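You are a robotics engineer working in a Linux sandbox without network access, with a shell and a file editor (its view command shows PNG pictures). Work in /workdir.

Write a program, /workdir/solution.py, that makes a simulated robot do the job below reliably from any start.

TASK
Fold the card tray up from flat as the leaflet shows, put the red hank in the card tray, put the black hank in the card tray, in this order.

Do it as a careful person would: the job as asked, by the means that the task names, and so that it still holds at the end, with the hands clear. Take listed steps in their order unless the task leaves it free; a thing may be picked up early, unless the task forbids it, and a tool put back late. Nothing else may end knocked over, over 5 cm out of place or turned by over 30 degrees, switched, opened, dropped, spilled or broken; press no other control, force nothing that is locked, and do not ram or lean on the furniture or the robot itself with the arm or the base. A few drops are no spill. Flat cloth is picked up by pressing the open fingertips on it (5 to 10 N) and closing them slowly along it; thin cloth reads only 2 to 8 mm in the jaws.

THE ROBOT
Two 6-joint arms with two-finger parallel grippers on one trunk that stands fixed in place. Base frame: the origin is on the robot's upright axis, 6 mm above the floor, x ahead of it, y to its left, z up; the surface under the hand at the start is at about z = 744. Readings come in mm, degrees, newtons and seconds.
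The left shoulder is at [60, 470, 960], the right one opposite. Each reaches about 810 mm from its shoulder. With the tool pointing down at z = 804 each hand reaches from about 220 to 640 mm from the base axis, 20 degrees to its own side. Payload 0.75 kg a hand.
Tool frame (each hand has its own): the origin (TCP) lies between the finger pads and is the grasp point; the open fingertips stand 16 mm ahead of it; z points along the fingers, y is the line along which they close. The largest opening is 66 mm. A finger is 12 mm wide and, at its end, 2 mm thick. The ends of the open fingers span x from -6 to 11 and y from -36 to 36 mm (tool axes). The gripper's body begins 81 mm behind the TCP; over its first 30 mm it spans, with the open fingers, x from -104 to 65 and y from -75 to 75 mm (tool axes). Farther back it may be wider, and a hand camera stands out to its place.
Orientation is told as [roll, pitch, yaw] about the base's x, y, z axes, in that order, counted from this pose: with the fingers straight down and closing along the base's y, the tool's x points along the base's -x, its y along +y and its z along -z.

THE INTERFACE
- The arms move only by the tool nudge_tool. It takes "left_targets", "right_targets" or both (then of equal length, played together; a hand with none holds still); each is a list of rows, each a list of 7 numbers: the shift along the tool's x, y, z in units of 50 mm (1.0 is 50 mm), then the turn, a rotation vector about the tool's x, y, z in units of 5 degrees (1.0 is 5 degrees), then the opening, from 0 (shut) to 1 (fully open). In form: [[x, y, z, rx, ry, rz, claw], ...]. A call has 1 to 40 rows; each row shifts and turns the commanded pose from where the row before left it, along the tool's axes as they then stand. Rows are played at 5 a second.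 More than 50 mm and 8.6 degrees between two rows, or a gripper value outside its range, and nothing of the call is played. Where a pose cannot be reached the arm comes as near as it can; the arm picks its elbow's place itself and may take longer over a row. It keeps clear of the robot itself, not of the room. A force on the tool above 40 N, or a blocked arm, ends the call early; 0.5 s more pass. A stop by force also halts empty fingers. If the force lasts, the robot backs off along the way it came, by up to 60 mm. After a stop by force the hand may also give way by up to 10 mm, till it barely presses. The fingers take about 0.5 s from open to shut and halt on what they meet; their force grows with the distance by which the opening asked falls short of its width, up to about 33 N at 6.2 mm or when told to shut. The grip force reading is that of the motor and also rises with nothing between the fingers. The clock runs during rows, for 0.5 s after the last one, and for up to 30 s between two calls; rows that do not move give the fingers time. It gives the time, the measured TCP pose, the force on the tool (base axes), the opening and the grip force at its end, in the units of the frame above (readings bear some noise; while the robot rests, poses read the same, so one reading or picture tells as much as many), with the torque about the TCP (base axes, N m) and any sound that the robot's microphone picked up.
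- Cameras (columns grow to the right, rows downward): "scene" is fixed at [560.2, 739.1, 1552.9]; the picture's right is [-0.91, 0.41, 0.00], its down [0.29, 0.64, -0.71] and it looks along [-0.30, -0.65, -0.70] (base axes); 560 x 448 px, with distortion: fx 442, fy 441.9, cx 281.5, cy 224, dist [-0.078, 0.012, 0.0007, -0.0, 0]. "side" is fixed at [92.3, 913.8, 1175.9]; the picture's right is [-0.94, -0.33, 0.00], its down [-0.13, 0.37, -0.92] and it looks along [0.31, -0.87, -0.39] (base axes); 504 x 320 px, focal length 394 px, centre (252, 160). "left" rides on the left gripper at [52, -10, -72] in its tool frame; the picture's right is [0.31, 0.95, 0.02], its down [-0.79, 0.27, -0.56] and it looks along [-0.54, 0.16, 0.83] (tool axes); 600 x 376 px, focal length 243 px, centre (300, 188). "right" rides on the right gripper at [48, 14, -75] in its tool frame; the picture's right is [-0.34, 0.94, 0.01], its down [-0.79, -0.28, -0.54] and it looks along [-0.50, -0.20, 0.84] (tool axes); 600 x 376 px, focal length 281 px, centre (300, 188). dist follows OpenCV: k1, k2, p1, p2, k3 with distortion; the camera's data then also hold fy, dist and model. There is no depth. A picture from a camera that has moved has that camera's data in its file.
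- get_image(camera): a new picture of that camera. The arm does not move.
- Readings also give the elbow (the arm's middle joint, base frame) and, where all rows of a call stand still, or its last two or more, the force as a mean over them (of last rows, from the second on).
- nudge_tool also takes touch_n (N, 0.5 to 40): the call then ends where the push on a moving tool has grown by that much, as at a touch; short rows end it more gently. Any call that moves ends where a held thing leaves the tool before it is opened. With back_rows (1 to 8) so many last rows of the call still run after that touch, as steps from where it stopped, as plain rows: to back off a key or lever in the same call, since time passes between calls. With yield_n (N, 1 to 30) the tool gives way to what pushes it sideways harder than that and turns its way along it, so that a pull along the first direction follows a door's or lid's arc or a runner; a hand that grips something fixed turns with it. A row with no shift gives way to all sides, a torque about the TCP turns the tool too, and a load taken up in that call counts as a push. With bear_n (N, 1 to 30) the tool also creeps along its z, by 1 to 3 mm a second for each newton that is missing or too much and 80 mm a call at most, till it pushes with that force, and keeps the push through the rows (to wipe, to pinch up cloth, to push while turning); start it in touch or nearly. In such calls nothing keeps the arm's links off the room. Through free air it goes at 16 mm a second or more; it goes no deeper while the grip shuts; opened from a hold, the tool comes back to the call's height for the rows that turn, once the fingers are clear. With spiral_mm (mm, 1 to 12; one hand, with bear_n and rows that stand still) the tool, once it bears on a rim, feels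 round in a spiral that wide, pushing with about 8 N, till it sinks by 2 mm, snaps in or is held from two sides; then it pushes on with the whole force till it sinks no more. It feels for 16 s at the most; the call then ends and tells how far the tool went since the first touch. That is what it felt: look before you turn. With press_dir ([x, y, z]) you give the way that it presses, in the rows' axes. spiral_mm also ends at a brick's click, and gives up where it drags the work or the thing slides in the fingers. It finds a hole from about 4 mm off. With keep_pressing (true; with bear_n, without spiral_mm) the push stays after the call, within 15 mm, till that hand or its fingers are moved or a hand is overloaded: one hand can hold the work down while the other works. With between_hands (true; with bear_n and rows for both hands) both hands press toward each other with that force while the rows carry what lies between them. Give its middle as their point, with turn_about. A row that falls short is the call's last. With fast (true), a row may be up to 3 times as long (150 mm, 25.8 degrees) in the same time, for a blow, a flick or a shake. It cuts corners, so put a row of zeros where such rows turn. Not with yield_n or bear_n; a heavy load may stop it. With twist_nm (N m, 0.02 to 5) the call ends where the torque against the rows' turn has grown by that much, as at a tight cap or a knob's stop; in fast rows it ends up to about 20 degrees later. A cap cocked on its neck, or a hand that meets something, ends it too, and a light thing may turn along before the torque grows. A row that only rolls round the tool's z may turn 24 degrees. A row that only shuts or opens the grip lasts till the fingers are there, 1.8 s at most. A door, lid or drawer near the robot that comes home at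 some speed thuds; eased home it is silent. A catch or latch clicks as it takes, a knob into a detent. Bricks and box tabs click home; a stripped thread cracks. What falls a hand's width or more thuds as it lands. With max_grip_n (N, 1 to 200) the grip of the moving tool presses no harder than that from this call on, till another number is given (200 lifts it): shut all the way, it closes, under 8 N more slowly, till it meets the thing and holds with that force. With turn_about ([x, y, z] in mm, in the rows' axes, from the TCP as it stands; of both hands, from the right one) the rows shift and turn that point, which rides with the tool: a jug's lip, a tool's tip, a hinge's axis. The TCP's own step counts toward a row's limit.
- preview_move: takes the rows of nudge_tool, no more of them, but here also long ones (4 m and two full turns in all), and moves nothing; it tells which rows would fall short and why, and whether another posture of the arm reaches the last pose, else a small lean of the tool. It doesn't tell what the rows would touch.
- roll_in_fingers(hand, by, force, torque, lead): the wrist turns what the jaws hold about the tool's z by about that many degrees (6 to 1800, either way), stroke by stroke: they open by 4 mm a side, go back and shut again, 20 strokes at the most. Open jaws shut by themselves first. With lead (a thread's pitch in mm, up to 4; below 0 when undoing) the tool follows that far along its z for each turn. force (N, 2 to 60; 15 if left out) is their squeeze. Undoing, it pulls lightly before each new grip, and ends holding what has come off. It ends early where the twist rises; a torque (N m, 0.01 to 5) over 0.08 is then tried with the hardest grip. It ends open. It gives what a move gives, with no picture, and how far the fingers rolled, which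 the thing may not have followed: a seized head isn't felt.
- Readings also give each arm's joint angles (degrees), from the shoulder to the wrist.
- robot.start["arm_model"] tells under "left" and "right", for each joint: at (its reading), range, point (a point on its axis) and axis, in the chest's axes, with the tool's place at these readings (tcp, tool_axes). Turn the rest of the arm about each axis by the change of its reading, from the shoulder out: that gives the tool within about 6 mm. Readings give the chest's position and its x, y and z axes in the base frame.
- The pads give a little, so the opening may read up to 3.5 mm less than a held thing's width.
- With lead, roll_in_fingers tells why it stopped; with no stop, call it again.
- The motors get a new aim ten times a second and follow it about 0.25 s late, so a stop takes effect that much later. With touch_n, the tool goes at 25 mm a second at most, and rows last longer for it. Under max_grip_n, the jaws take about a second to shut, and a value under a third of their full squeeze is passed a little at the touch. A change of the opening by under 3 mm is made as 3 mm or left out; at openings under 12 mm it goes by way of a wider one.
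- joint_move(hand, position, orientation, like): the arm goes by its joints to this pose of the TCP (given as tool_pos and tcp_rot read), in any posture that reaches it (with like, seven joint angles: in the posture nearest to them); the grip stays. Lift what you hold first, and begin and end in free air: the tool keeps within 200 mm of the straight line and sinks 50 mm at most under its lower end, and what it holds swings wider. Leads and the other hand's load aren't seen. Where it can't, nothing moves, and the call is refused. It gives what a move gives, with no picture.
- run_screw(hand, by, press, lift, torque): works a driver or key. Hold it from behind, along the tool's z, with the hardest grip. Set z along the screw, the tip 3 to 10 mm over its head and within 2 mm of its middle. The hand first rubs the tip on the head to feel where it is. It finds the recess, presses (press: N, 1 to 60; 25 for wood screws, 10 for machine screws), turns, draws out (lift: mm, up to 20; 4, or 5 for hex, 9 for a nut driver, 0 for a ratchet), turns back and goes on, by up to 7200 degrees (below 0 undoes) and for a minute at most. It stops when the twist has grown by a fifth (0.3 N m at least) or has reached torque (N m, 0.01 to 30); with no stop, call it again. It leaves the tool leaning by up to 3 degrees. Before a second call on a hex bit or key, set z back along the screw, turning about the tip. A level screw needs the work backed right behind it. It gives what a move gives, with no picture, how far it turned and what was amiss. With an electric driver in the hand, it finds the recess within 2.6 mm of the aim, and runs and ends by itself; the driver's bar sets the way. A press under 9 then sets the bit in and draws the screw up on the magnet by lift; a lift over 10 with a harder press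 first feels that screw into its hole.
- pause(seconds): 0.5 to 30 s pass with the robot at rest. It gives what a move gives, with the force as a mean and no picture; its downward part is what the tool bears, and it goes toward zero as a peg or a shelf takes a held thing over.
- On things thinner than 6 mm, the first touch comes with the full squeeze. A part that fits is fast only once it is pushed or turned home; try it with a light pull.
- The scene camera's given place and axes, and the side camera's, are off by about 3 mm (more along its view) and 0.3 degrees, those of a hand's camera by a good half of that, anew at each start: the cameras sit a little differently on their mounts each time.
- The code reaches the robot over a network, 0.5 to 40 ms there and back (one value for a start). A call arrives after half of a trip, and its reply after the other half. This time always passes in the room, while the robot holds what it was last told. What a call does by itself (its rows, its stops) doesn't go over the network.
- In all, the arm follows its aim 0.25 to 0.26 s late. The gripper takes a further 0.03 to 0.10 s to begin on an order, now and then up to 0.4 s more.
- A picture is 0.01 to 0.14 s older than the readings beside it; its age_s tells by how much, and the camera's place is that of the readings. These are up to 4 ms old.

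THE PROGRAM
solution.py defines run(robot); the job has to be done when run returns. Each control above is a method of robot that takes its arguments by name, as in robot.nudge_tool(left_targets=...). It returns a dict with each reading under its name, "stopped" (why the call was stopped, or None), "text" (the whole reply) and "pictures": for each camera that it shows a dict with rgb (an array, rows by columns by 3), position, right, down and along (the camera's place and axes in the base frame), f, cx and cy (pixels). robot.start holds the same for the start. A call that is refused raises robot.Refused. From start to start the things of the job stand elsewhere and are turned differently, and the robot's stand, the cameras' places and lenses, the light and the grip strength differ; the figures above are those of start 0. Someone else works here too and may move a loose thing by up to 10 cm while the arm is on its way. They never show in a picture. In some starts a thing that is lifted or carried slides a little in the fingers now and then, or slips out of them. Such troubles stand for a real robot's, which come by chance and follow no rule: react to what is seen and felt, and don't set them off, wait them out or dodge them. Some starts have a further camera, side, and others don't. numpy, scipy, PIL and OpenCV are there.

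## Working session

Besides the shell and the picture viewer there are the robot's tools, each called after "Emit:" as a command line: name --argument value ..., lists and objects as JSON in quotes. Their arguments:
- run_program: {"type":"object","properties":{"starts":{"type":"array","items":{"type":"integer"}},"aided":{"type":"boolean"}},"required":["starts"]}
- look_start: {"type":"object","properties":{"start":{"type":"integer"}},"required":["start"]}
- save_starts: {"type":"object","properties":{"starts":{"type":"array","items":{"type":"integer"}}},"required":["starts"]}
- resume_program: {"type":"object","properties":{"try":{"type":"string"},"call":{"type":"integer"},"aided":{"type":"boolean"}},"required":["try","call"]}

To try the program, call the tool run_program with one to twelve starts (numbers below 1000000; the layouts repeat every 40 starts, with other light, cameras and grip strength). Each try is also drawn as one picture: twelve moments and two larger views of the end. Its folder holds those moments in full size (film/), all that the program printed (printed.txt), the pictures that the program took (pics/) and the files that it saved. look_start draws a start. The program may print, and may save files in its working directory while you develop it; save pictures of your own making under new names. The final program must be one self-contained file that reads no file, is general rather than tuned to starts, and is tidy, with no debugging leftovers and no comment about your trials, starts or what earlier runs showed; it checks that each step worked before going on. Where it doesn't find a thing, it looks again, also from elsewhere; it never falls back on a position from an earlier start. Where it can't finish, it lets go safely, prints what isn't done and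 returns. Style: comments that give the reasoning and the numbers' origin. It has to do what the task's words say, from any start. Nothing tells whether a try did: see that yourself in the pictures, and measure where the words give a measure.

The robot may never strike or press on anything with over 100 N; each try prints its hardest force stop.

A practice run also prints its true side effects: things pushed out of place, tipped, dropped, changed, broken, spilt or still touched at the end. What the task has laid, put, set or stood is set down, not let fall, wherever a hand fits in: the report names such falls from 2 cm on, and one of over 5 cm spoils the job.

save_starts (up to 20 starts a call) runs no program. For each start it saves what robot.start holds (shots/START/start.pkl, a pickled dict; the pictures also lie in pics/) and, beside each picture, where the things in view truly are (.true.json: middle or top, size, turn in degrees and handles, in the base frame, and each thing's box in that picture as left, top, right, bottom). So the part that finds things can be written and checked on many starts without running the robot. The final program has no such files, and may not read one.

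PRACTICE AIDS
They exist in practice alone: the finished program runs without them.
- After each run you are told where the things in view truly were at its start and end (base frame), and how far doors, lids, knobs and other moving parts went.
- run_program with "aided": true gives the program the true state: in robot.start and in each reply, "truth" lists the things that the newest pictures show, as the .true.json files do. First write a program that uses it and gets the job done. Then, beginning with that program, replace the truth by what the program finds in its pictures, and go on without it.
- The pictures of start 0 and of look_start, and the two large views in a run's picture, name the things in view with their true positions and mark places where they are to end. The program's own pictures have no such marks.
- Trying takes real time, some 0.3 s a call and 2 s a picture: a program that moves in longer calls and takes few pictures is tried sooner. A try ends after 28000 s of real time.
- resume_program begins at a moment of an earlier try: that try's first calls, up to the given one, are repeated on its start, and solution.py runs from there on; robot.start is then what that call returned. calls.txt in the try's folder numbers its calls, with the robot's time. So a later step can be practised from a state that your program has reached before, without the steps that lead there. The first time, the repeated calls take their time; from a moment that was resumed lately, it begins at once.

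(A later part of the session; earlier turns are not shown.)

```bash
cd /workdir && ls && ls src bak061 dev && wc -l src/*.py && diff -rq src bak061
```

```text
bak056
bak059
bak061
dev
ed.py
final061.py
mk.py
mk.sh
o.sh
pics
runs
s.sh
shots
solution.py
src
src_proto
start0
tmp
v.sh
view.py
bak061:
a_base.py
b_model.py
c_vision.py
d_motion.py
e_look.py
f_poses.py
g_plan.py
h_fold.py
i_pack.py

dev:
chaos.py
dbg.py
e1.py
e2.py
e3.py
e4.py
e5.py
e6.py
head.py
kin0.py
lib0.py
off.py
one_end.py
p0.py
p1.py
p2.py
relook.py
show.py
show2.py
strokes.py
sweeps.py
trace.py
vis0.py
x0.py
x1.py
x10.py
x11.py
x12.py
x13.py
x14.py
x15.py
x16.py
x2.py
x203.py
x3.py
x4.py
x5.py
x6.py
x7.py
x8.py
x9.py
y1.py

src:
a_base.py
b_model.py
c_vision.py
d_motion.py
e_look.py
f_poses.py
g_plan.py
h_fold.py
i_pack.py
  123 src/a_base.py
   77 src/b_model.py
  268 src/c_vision.py
  208 src/d_motion.py
  153 src/e_look.py
  136 src/f_poses.py
  108 src/g_plan.py
  341 src/h_fold.py
  141 src/i_pack.py
 1555 total
Files src/g_plan.py and bak061/g_plan.py differ
Files src/h_fold.py and bak061/h_fold.py differ
```

```bash
cd /workdir && mkdir -p bak069 && cp src/*.py bak069/ && cp bak061/*.py src/ && cat src/a_base.py src/b_model.py src/d_motion.py
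```

```text
"""Folds a roll-end card tray up from its flat blank, then lays the red and the black hank in it.

The hands lie millimetres and degrees off their readings, and the card is 3 mm thick. So the program first fits one
model of blank, cameras and joint errors to pictures of the blank. It then moves by that model, and after each step
fits the tray's place and its creases' angles anew. What it sees there decides which step comes next.
"""
import re
from collections import Counter
from contextlib import suppress

import cv2
import numpy as np
from scipy.ndimage import map_coordinates
from scipy.spatial.transform import Rotation


class Failed(Exception):
    """A step could not be done."""


# ---------------------------------------------------------------- geometry (mm, degrees)

def vec(*a):
    return np.array(a, float)


def unit(v):
    return v / np.maximum(np.linalg.norm(v, axis=-1, keepdims=True), 1e-9)


def sin(a):
    return np.sin(np.radians(a))


def cos(a):
    return np.cos(np.radians(a))


def rot_x(a):
    c, s = cos(a), sin(a)
    return np.array([[1, 0, 0], [0, c, -s], [0, s, c]])


def rot_y(a):
    c, s = cos(a), sin(a)
    return np.array([[c, 0, s], [0, 1, 0], [-s, 0, c]])


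def rot_z(a):
    c, s = cos(a), sin(a)
    return np.array([[c, -s, 0], [s, c, 0], [0, 0, 1]])


def rot(turn):
    return cv2.Rodrigues(np.radians(turn))[0]


def turn_of(R):
    return Rotation.from_matrix(R).as_rotvec(degrees=True)


UP = vec(0, 0, 1)
DOWNWARD = np.diag([-1.0, 1, -1])  # the tool's axes at roll = pitch = yaw = 0


# ---------------------------------------------------------------- the arms

SIDE = {'left': 1, 'right': -1}
HAND_AT = {1: 'left', -1: 'right'}
# Link lengths as robot.start["arm_model"] gives them; the upper arm is cranked.
UPPER_ARM, FOREARM, HAND = vec(59.55, 0, 300), 300.0, 199.74
FLANGE = np.array([[0, 0, 1.0], [0, 1, 0], [-1, 0, 0]])
JOINT_MIN, JOINT_MAX = vec(-175, -104, 2, -175, -105, -175), vec(175, 70, 178, 175, 126, 175)
# Corners around the finger on the tool's +y side when shut (tool axes), from its camera's pictures.
FINGER = np.array([(x, y, z) for xs, thick, z in (((-3, 10), 4, 17), ((-28, 32), 31, -54), ((-28, 22), 31, -75))
                   for x in xs for y in (0, thick)])
PLATFORM_FRONT, PLATFORM_TOP = 175, 833  # the plate that carries the arms


def shoulder(hand):
    return vec(60, 470 * SIDE[hand], 960)


def forward(hand, q):
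    """The tool's place and axes at joint angles q. The left arm's rolls count mirrored."""
    m = -SIDE[hand]
    upper = rot_z(m * q[0]) @ rot_y(q[1])
    fore = upper @ rot_y(q[2] - 90)
    last = fore @ rot_x(m * q[3]) @ rot_y(q[4]) @ rot_x(m * q[5])
    return shoulder(hand) + upper @ UPPER_ARM + fore[:, 0] * FOREARM + last[:, 0] * HAND, last @ FLANGE


def inverse(hand, p, R):
    """The joint angles, elbow up, for a tool pose or a stack of them, and how many mm of reach are to spare."""
    m = -SIDE[hand]
    d = p - R[..., 2] * HAND - shoulder(hand)
    span, upper = np.linalg.norm(d, axis=-1), np.linalg.norm(UPPER_ARM)
    yaw, rise = np.degrees([np.arctan2(d[..., 1], d[..., 0]), np.arcsin(d[..., 2] / span)])
    at_shoulder, at_wrist = (np.degrees(np.arccos(np.clip((a * a + span ** 2 - b * b) / (2 * a * span), -1, 1)))
                             for a, b in ((upper, FOREARM), (FOREARM, upper)))
    lift = 90 - rise - at_shoulder - np.degrees(np.arctan2(UPPER_ARM[0], UPPER_ARM[2]))
    pitch = at_wrist - rise
    M = Rotation.from_euler('ZY', np.stack([yaw, pitch], -1), degrees=True).inv().as_matrix() @ R @ FLANGE.T
    roll, bend, spin = np.degrees([np.arctan2(M[..., 1, 0], -M[..., 2, 0]), np.arccos(np.clip(M[..., 0, 0], -1, 1)),
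                                   np.arctan2(M[..., 0, 1], M[..., 0, 2])])
    return np.stack([m * yaw, lift, pitch - lift + 90, m * roll, bend, m * spin], -1), upper + FOREARM - span


def to_spare(hand, p, R):
    """How far a pose is from the arm's limits, in mm; a degree of a joint's range counts as 2 mm."""
    q, reach = inverse(hand, p, R)
    return np.minimum(reach, 2 * np.minimum(q - JOINT_MIN, JOINT_MAX - q).min(-1))


def read_pose(reply, hand):
    R = Rotation.from_euler('xyz', reply[hand + '_tcp_rot'], degrees=True).as_matrix()
    return np.array(reply[hand + '_tool_pos'], float), R @ DOWNWARD


def read_joints(reply, hand):
    return np.delete(np.array(reply[hand + '_joint angles'], float), 2)  # the third is always 0


# ---------------------------------------------------------------- the model of tray, cameras and arms
# All that is estimated lies in one vector x. Tray axes: X across the tray, away from the robot, Y along
# it to the left, Z up, from the table under the middle of its floor. `side` is -1 for the long wall
# next to the robot and 1 for the far one; `end` is 1 for the left end and -1 for the right one.

SIGNS = (-1, 1)
PLACE, TABLE, SIZE = [0, 1, 2], [3], [4, 5, 6]  # x, y, yaw; table height; length, width, wall height
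WALL = {-1: 7, 1: 8}  # crease angles, 0 when flat
EAR = {(-1, -1): 9, (-1, 1): 10, (1, -1): 11, (1, 1): 12}
OUTER, TOP, INNER = {-1: 13, 1: 16}, {-1: 14, 1: 17}, {-1: 15, 1: 18}
CREASES = list(range(7, 19))
FLOOR = 6  # panels go by the index of their crease; the floor has none
MOUNT = {name: list(range(19 + 6 * i, 25 + 6 * i)) for i, name in enumerate(('scene', 'side', 'left', 'right'))}
ZERO = {'left': list(range(43, 49)), 'right': list(range(49, 55))}  # true joint angles less their readings
UNKNOWNS = 55

CARD = 3.0  # thickness
PLY = 3.4  # outer wall, ear and inner wall come to lie this far apart


def blank(x):
    """Each panel of the flat blank as (index, parent, point on its crease, the crease's axis, outline).

    The cut's proportions are measured on rectified close views of the blank. Outlines run anticlockwise.
    """
    length, width, height = x[SIZE]
    l, w = length / 2, width / 2
    root, tip = l - PLY, l - PLY + 0.47 * width
    top, hem = l + height, l + 2 * height + PLY

    def strip(y0, y1, w0, w1):
        return [(-w0, y0), (w0, y0), (w1, y1), (-w1, y1)]

    def mirrored(outline, side, end):
        return (np.array(outline) * (side, end))[::side * end]

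    panels = [(FLOOR, None, None, None, np.array(strip(-l, l, w, w)))]
    for side in SIGNS:
        outline = [(w, -root), (w + height, -root), (w + height, root), (w, root)]
        panels.append((WALL[side], FLOOR, (side * w, 0), (0, -side), mirrored(outline, side, 1)))
        for end in SIGNS:
            outline = [(w + 2.5, root), (w + height - 2, root), (w + height - 4, tip - 26),
                       (w + height - 17, tip), (w + 7.5, tip), (w + 3.5, tip - 4)]
            panels.append((EAR[side, end], WALL[side], (0, end * root), (end, 0), mirrored(outline, side, end)))
    for end in SIGNS:
        for index, parent, outline in ((OUTER[end], FLOOR, strip(l, top, w + 1.5, w + 1.5)),
                                       (TOP[end], OUTER[end], strip(top, top + 2 * PLY, w - 2.5, w - 2.5)),
                                       (INNER[end], TOP[end], strip(top + 2 * PLY, hem, w - 2.5, w - 3.5))):
            panels.append((index, parent, (0, end * outline[0][1]), (end, 0), mirrored(outline, 1, end)))
        for side in SIGNS:
            tab = np.array(strip(hem, hem + CARD, 0.093 * width, 0.085 * width)) + (0.275 * width, 0)
            panels.append((('tab', side, end), INNER[end], None, None, mirrored(tab, side, end)))
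    return panels


def folded(x):
    """The panels in the base frame: index -> (corners of the mid-plane, normal of the side that began on top)."""
    frames = {FLOOR: (rot_z(x[2]), vec(x[0], x[1], x[3] + CARD / 2))}
    out = {}
    for index, parent, point, axis, outline in blank(x):
        R, t = frames[parent or FLOOR]
        if axis:
            fold = rot_x(axis[0] * x[index]) if axis[0] else rot_y(axis[1] * x[index])
            point = vec(*point, 0)
            R, t = frames[index] = R @ fold, t + R @ (point - fold @ point)
        out[index] = outline @ R[:, :2].T + t, R[:, 2]
    return out


def to_base(x, *p):
    return rot_z(x[2]) @ np.ravel(p) + x[[0, 1, 3]]


def to_tray(x, p):
    return (p - x[[0, 1, 3]]) @ rot_z(x[2])


# ---------------------------------------------------------------- moving the hands

FULL_GAP = 66.0
# In free air a joint stops this far short of its command (friction), and lies this far off it (weight).
SLACK, SAG = vec(0.1, 0.75, 0.5, 0.08, 0.3, 0.27), vec(0, 0.35, -0.1, 0, 0.1, 0)
STIFFNESS = vec(68, 265, 227, 50, 70, 10) * 1000  # N mm a radian, from how far pushes deflect the joints
MOST_LEAD = vec(4, 1, 1, 2, 2, 2)  # about 8 N at the fingers
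MOST_TWIST = 7400  # N mm at the waist; from about 8300 on the robot takes the arm for blocked


def jacobian(hand, q):
    return np.array([forward(hand, q + d)[0] - forward(hand, q - d)[0] for d in np.eye(6)]).T / np.radians(2)


def fingertip(finger=0, gap=0.0):
    """The end of the finger on the tool's +y (1) or -y (-1) side, or the point between them, in tool axes."""
    return vec(3.3, finger * gap / 2, 16)


def leaning(spin, x=0.0, y=0.0):
    """Tool axes: straight down, turned by spin, then tipped so that the fingers point toward +x and +y."""
    return rot_x(y) @ rot_y(-x) @ rot_z(spin) @ DOWNWARD


def placed(tip, R, gap, finger=0):
    """The hand's pose (TCP, axes, opening) that puts a fingertip at a place."""
    return tip - R @ fingertip(finger, gap), R, gap


def shifted(pose, by):
    return pose[0] + by, pose[1], pose[2]


def joints_for(hand, pose):
    """The joint angles for a pose, or for the nearest one if it lies just out of reach."""
    p, R, _ = pose
    lacking = max(0, 1 - inverse(hand, p, R)[1])
    if lacking > 12:
        raise Failed(f'a place is out of the {hand} arm\'s reach')
    return inverse(hand, p + lacking * unit(shoulder(hand) - p + HAND * R[:, 2]), R)[0]


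def lifted(pose, level):
    """The pose raised, if need be, till both fingertips are above a level."""
    p, R, gap = pose
    return shifted(pose, max(0, level - min((p + R @ fingertip(finger, gap))[2] for finger in SIGNS)) * UP)


def reachable(hand, pose, spare=15):
    """The pose drawn toward the shoulder, if need be, till some mm of reach are to spare."""
    while inverse(hand, *pose[:2])[1] < spare:
        pose = shifted(pose, 5 * unit((shoulder(hand) - pose[0] + HAND * pose[1][:, 2]) * (1, 1, 0.1)))
    return pose


class Hands:
    """Moves the hands to true poses, making up for the joints' zero errors and friction."""

    def __init__(self, robot):
        self.robot, self.reply = robot, robot.start
        self.x = np.zeros(UNKNOWNS)
        self.command = {h: read_pose(self.reply, h) for h in SIDE}
        self.gap = {h: float(np.clip(self.reply[h + '_finger_gap'], 0, FULL_GAP)) for h in SIDE}
        self.heading = {h: np.zeros(6) for h in SIDE}  # the way that each joint last turned
        self.lead = {h: np.zeros(6) for h in SIDE}  # how far a load held each joint back in the last move
        self.clicks = 0

    def pose(self, hand):
        (p, R), q = read_pose(self.reply, hand), read_joints(self.reply, hand)
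        (p0, R0), (p1, R1) = forward(hand, q), forward(hand, q + self.x[ZERO[hand]])
        return p + p1 - p0, R1 @ R0.T @ R, self.gap[hand]

    def tip(self, hand, finger=0):
        p, R, gap = self.pose(hand)
        return p + R @ fingertip(finger, gap)

    def force(self, hand):
        return np.array(self.reply[hand + '_wrist_force'], float)

    def opening(self, hand):
        return self.reply[hand + '_finger_gap']

    def carries(self, hand):
        return self.gap[hand] == 0 and self.opening(hand) > 25

    def call(self, control, **arguments):
        self.reply = control(**arguments)
        self.clicks += sum(sounds.count('click') for sounds in re.findall('heard:.*', self.reply['text']))

    def wait(self, seconds):
        self.call(self.robot.pause, seconds=seconds)

    def rest(self, hand):
        """The command under which the hand would stay where it is, pressing on nothing."""
        q = read_joints(self.reply, hand)
        p, R = forward(hand, q + SLACK * self.heading[hand] - SAG)
        # Stops and pressing calls shift the robot's command unseen, but seldom turn it.
        if np.linalg.norm(turn_of(R.T @ self.command[hand][1])) < 2.5:
            R = self.command[hand][1]
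        return read_pose(self.reply, hand)[0] + p - forward(hand, q)[0], R

    def send(self, commands, **options):
        """Play lists of commanded poses, one row each. Gives the rows played and why they ended early, or None."""
        count = len(next(iter(commands.values())))
        for start in range(0, count, 40):
            rows = {}
            for hand, poses in commands.items():
                chain = [self.command[hand]] + poses[start:start + 40]
                rows[hand + '_targets'] = [
                    [float(v) for v in (*(b[0] - a[0]) @ a[1] / 50, *turn_of(a[1].T @ b[1]) / 5,
                                        np.clip(b[2] / FULL_GAP, 0, 1))] for a, b in zip(chain, chain[1:])]
            self.call(self.robot.nudge_tool, **rows, **options)
            stopped = self.reply['stopped']
            row = re.search(r'row (\d+)', stopped or '')
            played = min(count, start + (int(row.group(1)) if row else 40))
            for hand, poses in commands.items():
                self.command[hand] = read_pose(self.reply, hand) if stopped else poses[played - 1][:2]
                self.gap[hand] = poses[played - 1][2]
            if stopped and re.search('passed its limit|blocked', stopped):
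                raise Failed(stopped)
            if any(float(mm) > 8 for mm in re.findall(r'short by ([\d.]+) mm', self.reply['text'])):
                raise Failed('an arm fell short')
            if stopped:
                break
        return played, stopped

    def move(self, paths, step=20.0, firm=False, carrying=False, **options):
        """Move hands through their lists of poses, by `step` mm a row at most.

        A firm move expects the load that held the last move back, and leads it by as much.
        """
        chains = {hand: [self.pose(hand)] for hand in paths}
        for goals in zip(*paths.values()):
            legs = [(chain, chain[-1], goal, turn_of(chain[-1][1].T @ goal[1]))
                    for chain, goal in zip(chains.values(), goals)]
            rows = 1 + int(max(max(np.linalg.norm(b[0] - a[0]) / step, np.linalg.norm(turn) / 5)
                               for _, a, b, turn in legs))
            for chain, a, b, turn in legs:
                chain += [(a[0] + t * (b[0] - a[0]), a[1] @ rot(t * turn), a[2] + t * (b[2] - a[2]))
                          for t in np.arange(1, rows + 1) / rows]
        commands, headings, aims = {}, {}, {}
        for hand, chain in chains.items():
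            joints = [inverse(hand, *chain[0][:2])[0]] + [joints_for(hand, pose) for pose in chain[1:]]
            if not firm:
                self.command[hand], self.lead[hand] = self.rest(hand), np.zeros(6)
            commands[hand], headings[hand] = [], [self.heading[hand]]
            for before, q, (_, _, gap) in zip(joints, joints[1:], chain[1:]):
                headings[hand].append(np.clip(headings[hand][-1] + (q - before) / 0.1, -1, 1))
                aims[hand] = q - self.x[ZERO[hand]] + self.lead[hand]
                commands[hand].append((*forward(hand, aims[hand] + SLACK * headings[hand][-1] - SAG), gap))
        played, stopped = self.send(commands, **options)
        for hand in paths:
            self.heading[hand] = headings[hand][played]
            self.lead[hand] = np.clip(aims[hand] - read_joints(self.reply, hand), -MOST_LEAD, MOST_LEAD) * (not stopped)
        if stopped and 'held thing' in stopped:
            if carrying:
                raise Failed('it slipped out of the fingers')
            # The robot also stops when card that merely lay between the fingers leaves them.
            self.move({hand: chain[played + 1:] or chain[-1:] for hand, chain in chains.items()}, step, **options)

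    def give(self, hand):
        """The matrix of how far (mm) the command must lead the hand to push with 1 N: the joints are springs."""
        J = jacobian(hand, read_joints(self.reply, hand))
        return J / STIFFNESS @ J.T

    def shift(self, hand, by, rows, **options):
        """Shift the command, keeping whatever push it has built up."""
        p, R = self.command[hand]
        self.send({hand: [(p + by * (k + 1) / rows, R, self.gap[hand]) for k in range(rows)]}, **options)

    def open(self, hand, gap):
        """Only the fingers move, with their full force."""
        self.gap[hand] = min(gap, FULL_GAP)
        self.shift(hand, 0 * UP, 3, max_grip_n=200)

    def bear(self, hand, force, way, by, rows, **options):
        """Shift while the robot keeps up a force, its command creeping along `way`."""
        self.shift(hand, by, rows, bear_n=float(np.clip(force @ unit(way), 1, 30)),
                   press_dir=[float(v) for v in unit(way) @ self.command[hand][1]], **options)

    def across(self, hand):
        """The way that the waist moves the hand. The arm is softest, and its force reading truest, that way."""
        return unit(np.cross(UP, self.tip(hand) - shoulder(hand)))

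    def sideways(self, hand, force):
        """The shift that brings the waist's share of the push to that of `force`."""
        way = self.across(hand)
        return self.give(hand) @ way * ((force + self.force(hand)) @ way)

    def ease(self, hand):
        """Take the push out of a hand's command."""
        for least in (7, 11, 11):  # friction alone reads as up to 8 N
            if np.linalg.norm(self.force(hand)) > least:
                self.shift(hand, self.give(hand) @ self.force(hand) * 0.8, 5)

    def travel(self, goals, level, **options):
        """Straight up to a level, then to above the goals, with each joint turning evenly."""
        paths = {}
        for hand, goal in goals.items():
            if np.linalg.norm(self.force(hand)) > 9:
                self.ease(hand)
            start = reachable(hand, lifted(self.pose(hand), level), 6)
            q0, q1 = joints_for(hand, start), joints_for(hand, lifted(goal, level))
            paths[hand] = [start] + [lifted((*forward(hand, q0 + t * (q1 - q0)), goal[2]), level)
                                     for t in np.linspace(0.2, 1, 5)]
        self.move(paths, 30, **options)
```

```bash
cd /workdir && cat src/h_fold.py
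```

```text
# ---------------------------------------------------------------- folding
# A crease that is held for some seconds keeps about 0.6 of its angle, and none goes past 140 degrees. So walls
# and ears are overbent to 140 and then stand at nearly 85 by themselves.

WALL_UP, EAR_IN, FLAP_UP, END_SHUT = 68, 58, 28, 76  # the least angles at which the next step works
HOLD_FORCE = 22  # with it the tray withstands a push of about 11 N


class Folder(Eyes):
    """Folds the tray as the leaflet shows: long walls, ears, end flaps up, end flaps over and in."""

    def __init__(self, robot):
        super().__init__(robot)
        self.locked = set()  # the ends whose tabs have clicked home
        self.seated = Counter()  # how often each end has been pressed down
        self.in_vain = Counter()  # how often a hand has failed to lift a long wall, by (side, end)

    def go(self, end, pose, rows, step, **options):
        """Move a hand through the poses that a pose function gives for each row of arguments."""
        self.move({HAND_AT[end]: [pose(self.x, end, *row) for row in rows]}, step, **options)

    def stand_by(self, *ends):
        self.travel({HAND_AT[end]: standing_by(self.x, end) for end in ends}, self.level())

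    def approach(self, end, pose, *row):
        """Hover over a pose and look from there: someone may have moved the tray meanwhile."""
        self.travel({HAND_AT[end]: pose(self.x, end, *row)}, self.level())
        if self.look() > 25:
            raise Failed('the tray has moved')

    def make_room(self, needs, options):
        """Choose how to do a step, the earlier option the rather, and draw the tray to where there is room for it."""
        hanks = list(self.hanks.values())
        places, cost = free_places(self.x, self.footprint, hanks)
        grips = [(end, side) for side in SIGNS for end in SIGNS if self.x[WALL[side]] > WALL_UP]

        def worth(needs):  # 4 mm of room are needed, and up to 15 are welcome
            mm = room(self.x, needs, places, hanks)
            return np.minimum(mm - 4, 0) + 0.2 * np.minimum(mm, 15)

        ways = np.array([worth(lambda x: needs(x, *option)) - 0.1 * k for k, option in enumerate(options)])
        best = 0
        if grips:
            handles = np.array([worth(lambda x: [(end, pinching(x, end, side, 44))]) for end, side in grips])
            handles = np.minimum(handles, handles[:, :1])
            score = ways.max(0) + 0.25 * worth(reach_needs) * (len(self.locked) < 2) - cost
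            score[1:] += np.minimum(handles.max(0), 0)[1:] - 3
            best = score.argmax()
            if best:
                self.draw(*grips[handles[:, best].argmax()], places[best])
        return options[ways[:, best].argmax()]

    def pinch(self, end, side):
        self.go(end, pinching, [(side, 44, -15), (side, 44, 10), (side, 20)] + [(side, 0)] * 4, 10)
        if not 0.8 < self.opening(HAND_AT[end]) < 6:
            raise Failed('the long wall is not between the fingers')

    def unpinch(self, end, side):
        self.ease(HAND_AT[end])
        self.go(end, pinching, [(side, 30), (side, 30), (side, 40, -20)], 10)

    def draw(self, end, side, place):
        """Draw the tray over the table by a standing wall."""
        self.stand_by(-end)
        self.approach(end, pinching, side, 44)
        self.pinch(end, side)
        self.x[PLACE] = place
        self.go(end, pinching, [(side, 0)], 8)
        self.unpinch(end, side)
        self.stand_by(end)
        self.look()

    def holds(self, hand):
        return hand + '_still pressing with' in self.reply and self.force(hand)[2] > HOLD_FORCE / 2

    def hold(self, end, across, along, lean=25, brace=0.0):
        """Press the card down with shut fingers, and lean against a coming push with `brace` N across the tray."""
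        hand = HAND_AT[end]
        if self.holds(hand) and np.linalg.norm(to_tray(self.x, self.tip(hand)) - (across, along, 0)) < 20:
            return
        if end * (along - to_tray(self.x, self.tip(HAND_AT[-end]))[1]) < 130 or self.holds(HAND_AT[-end]):
            self.stand_by(-end)
        self.approach(end, holding, across, along, lean)
        self.go(end, holding, [(across, along, lean)], 12)
        way = self.give(hand) @ -UP
        self.bear(hand, -HOLD_FORCE * UP, way, 0 * UP, 8)
        self.bear(hand, -HOLD_FORCE * UP, way, self.sideways(hand, rot_z(self.x[2])[:, 0] * brace), 8,
                  keep_pressing=True)
        if not self.holds(hand) or to_tray(self.x, self.tip(hand))[2] > 12:
            raise Failed('the tray is not held down')

    def most_push(self, end, along):
        """The hardest push (N) across the tray that a hand can give, `along` mm from the middle toward it."""
        return MOST_TWIST / max(1, abs(end * to_tray(self.x, shoulder(HAND_AT[end]))[1] - along))

    def raise_wall(self, *sides):
        def drawbacks(side, end, along):  # a push straight along the arm slips most often
            way = unit((prising(self.x, end, side, end * along)[0] - shoulder(HAND_AT[end]))[:2])
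            return self.in_vain[side, end], abs(way @ rot_z(self.x[2])[:2, 0]) > 0.9, self.most_push(end, along) < 16

        options = [(side, end, along) for side in sides for along in (45, 70, 15, -15, -45, -75) for end in SIGNS]
        side, end, along = self.make_room(wall_needs, sorted(options, key=lambda option: drawbacks(*option)))
        for push in (14, 14, 16, 18, 18, None):
            if self.x[WALL[side]] < 20 or self.unsure:
                self.hold(-end, -25 * side, end * (along - 32), brace=7 * side)
                self.approach(end, prising, side, end * along, 14)
            if self.x[WALL[side]] >= 20:  # a fingertip fits behind the edge
                break
            if not push:
                self.in_vain[side, end] += self.x[WALL[side]] < 6
                raise Failed('the edge of the long wall would not lift')
            self.prise(end, side, end * along, min(push, self.most_push(end, along)))
        self.hold(-end, -10 * side, end * (along - 80), brace=3 * side)
        self.sweep(end, side, end * along)
        self.stand_by(end)
        self.look()

    def prise(self, end, side, along, push):
        """Lift a wall's edge by friction: push it toward its crease, and carry it up along its arc.

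        A finger cannot get under card that lies flat. The first lift breaks the stiff crease; the wall then
        rests at some degrees, and the next lift has a better hold and goes higher.
        """
        hand, finger, height, start = HAND_AT[end], end * side, self.x[SIZE[2]], max(0, self.x[WALL[side]])
        push, goal = (push, 24) if start < 4 else (push / 2, 50)

        def way(angle):
            return rot_z(self.x[2]) @ outward(side, angle)

        def press(angle, by):
            # The waist's share of the push is set by its lead; the robot keeps up the share along the arm.
            force = 3.5 * way(angle + 90) - push * way(angle)  # some 3.5 N bend the crease
            by, radial = by + self.sideways(hand, force), np.cross(self.across(hand), UP)
            if abs(force @ radial) > 0.3 * push:
                self.bear(hand, 0.85 * force, radial * (force @ radial), by, 5)
            else:
                self.shift(hand, by, 5)

        self.go(end, prising, [(side, along, 14, 8)], 12)
        self.go(end, prising, [(side, along, 7, 3)], 4)
        self.go(end, prising, [(side, along, 2, 1), (side, along, 0, -1)], 3)
        edge = self.tip(hand, finger)
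        self.expect(WALL[side], start)
        self.shift(hand, self.give(hand) @ (-2 * UP - 3 * way(0)), 4)
        self.shift(hand, self.sideways(hand, -0.7 * push * way(0)), 6)
        press(0, 0 * UP)
        crease, angle = self.tip(hand, finger) - height * way(start), start
        for _ in range(18 if (edge - self.tip(hand, finger)) @ way(0) < 18 else 0):
            press(angle + 3, (5 if angle < 20 else 8) * way(angle + 93))
            arm = self.tip(hand, finger) - crease
            angle = np.degrees(np.arctan2(arm[2], arm @ way(0)))
            if arm @ way(angle) < 0.8 * height or self.force(hand)[2] < -12:  # slipped over the edge, or caught
                break
            if angle > goal:
                self.wait(4)
                self.expect(WALL[side], 0.55 * angle)
                self.shift(hand, self.sideways(hand, 0 * UP) + 12 * way(0) - 5 * UP, 12)
                break
        self.move({hand: [shifted(self.pose(hand), 12 * way(angle) + 5 * UP)]}, 5)

    def sweep(self, end, side, along):
        """Overbend a long wall whose edge is off the table."""
        start = min(self.x[WALL[side]], 80)
        self.approach(end, sweeping, side, along, start, 10)
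        self.go(end, sweeping, [(side, along, start, 10)], 12)
        self.go(end, sweeping, [(side, along, start), (side, along, start + 12)], 6)
        self.expect(WALL[side], 83)
        for ear in (EAR[side, -1], EAR[side, 1]):
            self.x[ear], self.drift[ear] = -6, 4  # they meet the flaps, and are bent back a little
        for angle in (*np.arange(start + 26, 110, 17), 120, 135, 141, 142):
            self.go(end, sweeping, [(side, along, angle)], 5, firm=True)
        self.wait(8)
        self.go(end, sweeping, [(side, along, 110), (side, along, 80, 8)], 8)

    def turn_ear(self, end, side):
        """Turn an ear in between the fingers. Merely pushed, it would fold its wall instead."""
        hand, height = HAND_AT[end], self.x[SIZE[2]]
        self.make_room(ear_needs, [(end,)])
        self.hold(-end, *flap_hold(self.x, -end))
        start = np.clip(self.x[EAR[side, end]], 0, 90)
        self.approach(end, straddling, side, start, 48)
        self.expect(EAR[side, end], start)
        self.go(end, straddling, [(side, start, 48, height + 15), (side, start, 48, height - 10), (side, start, 20)]
                + [(side, angle, 6) for angle in start + np.arange(0, 46, 15)], 10)
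        self.go(end, straddling, [(side, angle, 6) for angle in np.linspace(start + 45, 120, 6)[1:]], 10)
        self.go(end, straddling, [(side, 135, 6)], 8)
        self.go(end, straddling, [(side, 142, 0)] * 3, 8)
        if self.opening(hand) > 0.8:
            self.expect(EAR[side, end], 82)
            self.wait(5)
        self.go(end, straddling, [(side, 140, 14), (side, 135, 14), (side, 120, 18), (side, 100, 24), (side, 85, 30),
                                  (side, 85, 30, height + 25), (side, 85, FULL_GAP, height + 50)], 12)
        self.look()

    def raise_flap(self, end):
        """One hand rolls the tray up by a long wall, so that a finger of the other gets under the flap's hem."""
        hand, other = HAND_AT[end], HAND_AT[-end]
        side = self.make_room(flap_needs, [(end, side) for side in SIGNS])[1]
        self.travel({hand: wedging(self.x, end, side, -15, 4)}, self.level())
        self.approach(-end, pinching, side, 44)
        self.pinch(-end, side)
        self.go(end, wedging, [(side, -15, 4)], 12)
        self.x[WALL[side]] = 86
        self.expect(OUTER[end], 40)
        self.go(-end, pinching, [(side, 0, 25, roll) for roll in (0, 8, 16)], 8)
        self.go(end, wedging, [(side, 16, 5)], 8)
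        self.go(-end, pinching, [(side, 0, 25, roll) for roll in (8, 0)], 8)
        self.shift(other, self.give(other) @ UP * -16, 5)
        self.go(end, wedging, [(side, 22, angle) for angle in range(12, 93, 10)], 8)
        self.wait(5)
        self.go(end, wedging, [(side, 22, 70), (side, 22, 55), (side, 22, 42), (side, -25, 42)], 10)
        self.unpinch(-end, side)
        self.stand_by(end)
        self.look()

    def close_end(self, end):
        """Roll the flap over the ears and lock it. An end stays upright only once its tabs are in their slots."""
        height, stood = self.x[SIZE[2]], self.x[OUTER[end]] > END_SHUT
        self.make_room(tuck_needs, [(end,)])
        self.hold(-end, *floor_hold(self.x, -end))
        if stood:
            self.approach(end, squeezing, height + 10, 50, 8)
            self.go(end, squeezing, [(height + 10, 50, 8), (20, 46, 4)], 8)
        else:
            for side in () if self.locked else SIGNS:  # a locked end keeps both long walls upright
                self.right_wall(end, side)
            self.roll_over(end)
        self.squeeze(end)
        self.stand_by(end)
        self.look()
        if self.x[OUTER[end]] > END_SHUT:
            self.x[[TOP[end], INNER[end]]] = 89  # inside the tray they do not show in its outline
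            self.seat(end)
            self.seated[end] += 1
            if self.clicks or self.seated[end] > 3:  # still upright after so many goes, its clicks went unheard
                self.locked.add(end)
                self.clicks = 0
                creases = [OUTER[end], TOP[end], INNER[end], EAR[-1, end], EAR[1, end], *WALL.values()]
                self.x[creases], self.drift[creases] = 89, 0

    def right_wall(self, end, side):
        """Push a long wall upright. The ear of a wall that leans out sticks up, and jams the inner wall."""
        self.approach(end, righting, side, 22)
        self.go(end, righting, [(side, 12 + self.x[SIZE[2]] * cos(self.x[WALL[side]]))], 12)
        self.go(end, righting, [(side, 0)], 5)
        self.go(end, righting, [(side, 0)] * 2, 5, firm=True)
        self.wait(2)
        self.go(end, righting, [(side, 14)], 5)

    def roll_over(self, end):
        outer, curl = self.x[OUTER[end]], self.x[TOP[end]] + self.x[INNER[end]]
        curled = curl > 75  # it has been rolled over before, and has sprung open
        # The fingertip stays 12 mm inside the hem, and twice as far while the flap's angle is uncertain.
        most = min(42, self.x[SIZE[2]] - 15)
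        first = most if curled else self.x[SIZE[2]] - 26
        entry = outer, outer - 98 + curl, first, curled, 38
        self.approach(end, tucking, *entry)
        self.go(end, tucking, [entry], 12)
        for crease in (OUTER[end], TOP[end], INNER[end]):
            self.expect(crease, 50)
        self.go(end, tucking, [(a, a - 85 + curl, first, curled) for a in np.linspace(outer + 3, 86, 4)], 10)
        # The finger slides toward the crease as it pushes, so that the ears are pressed down, not inward. Close
        # to it, the push bends the top's first crease fully, which later lets the tabs sink into their slots.
        for outer, bent, along in ((90, 20, first + 5), (90, 45, 42), (89, 65, 41), (85, 80, 38), (85, 95, 34),
                                   (85, 110, 28), (86, 122, 20), (87, 135, 14), (88, 150, 17)):
            if bent > curl:
                self.go(end, tucking, [(outer, bent, min(along, most), bent > 70)], 6)
            if np.linalg.norm(self.force(HAND_AT[end])) > 28:
                raise Failed('the inner wall jams')
        self.wait(3)
        self.go(end, tucking, [(88, 145, 30, True), (89, 150, self.x[SIZE[2]] - 12, True)], 6)

    def squeeze(self, end):
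        hand = HAND_AT[end]
        # The tabs scrape over the floor for the last 20 degrees, and only slide if the fingers rise meanwhile.
        for row in ((20, 24), (22, 19), (24, 14), (25, 10), (25, 0), (25, 0)):
            self.go(end, squeezing, [row], 1)
        thickness = self.opening(hand)
        if thickness < 2 * PLY:  # the inner wall is not between the fingers
            self.x[[TOP[end], INNER[end]]] = 0
        else:
            self.stroke(end, thickness)
        self.ease(hand)
        self.open(hand, 18)
        self.go(end, squeezing, [(25, 18, 2), (self.x[SIZE[2]] + 20, 24, 4)], 8)

    def stroke(self, end, thickness):
        """A light grip, stroking down, draws the tabs into their slots. A tight one clamps the inner wall fast."""
        hand, grip = HAND_AT[end], 8
        self.go(end, squeezing, [(25, 0)], 1, max_grip_n=grip)
        if self.opening(hand) < thickness + 0.3:  # the fingers have not eased, so they take hold anew
            self.open(hand, 12)
        for harder in (8, 12, 16, 22):  # no harder than it takes to keep the tabs over the slots
            if self.opening(hand) > thickness + 0.9:
                grip = harder
                self.go(end, squeezing, [(25, 0)] * 6, 10, max_grip_n=grip)
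        for up in (21, 17, 13, 9):
            if self.clicks < 2 and self.force(hand)[2] < 22:  # a stroke adds up to 15 N
                self.go(end, squeezing, [(up, 0)], 1, max_grip_n=grip)
        if self.opening(hand) < 3 * PLY:
            self.expect(OUTER[end], 88)

    def seat(self, end):
        """Press on a closed end, so that its tabs go fully into their slots; harder if they have not clicked."""
        hand = HAND_AT[end]
        self.stand_by(-end)
        self.approach(end, seating, 12)
        self.go(end, seating, [(12,), (5,)], 6)
        for force in (12, 18, 25):
            self.bear(hand, -force * UP, self.give(hand) @ -UP, 0 * UP, 14)
            if self.clicks >= 2:
                break
        self.stand_by(end)
```

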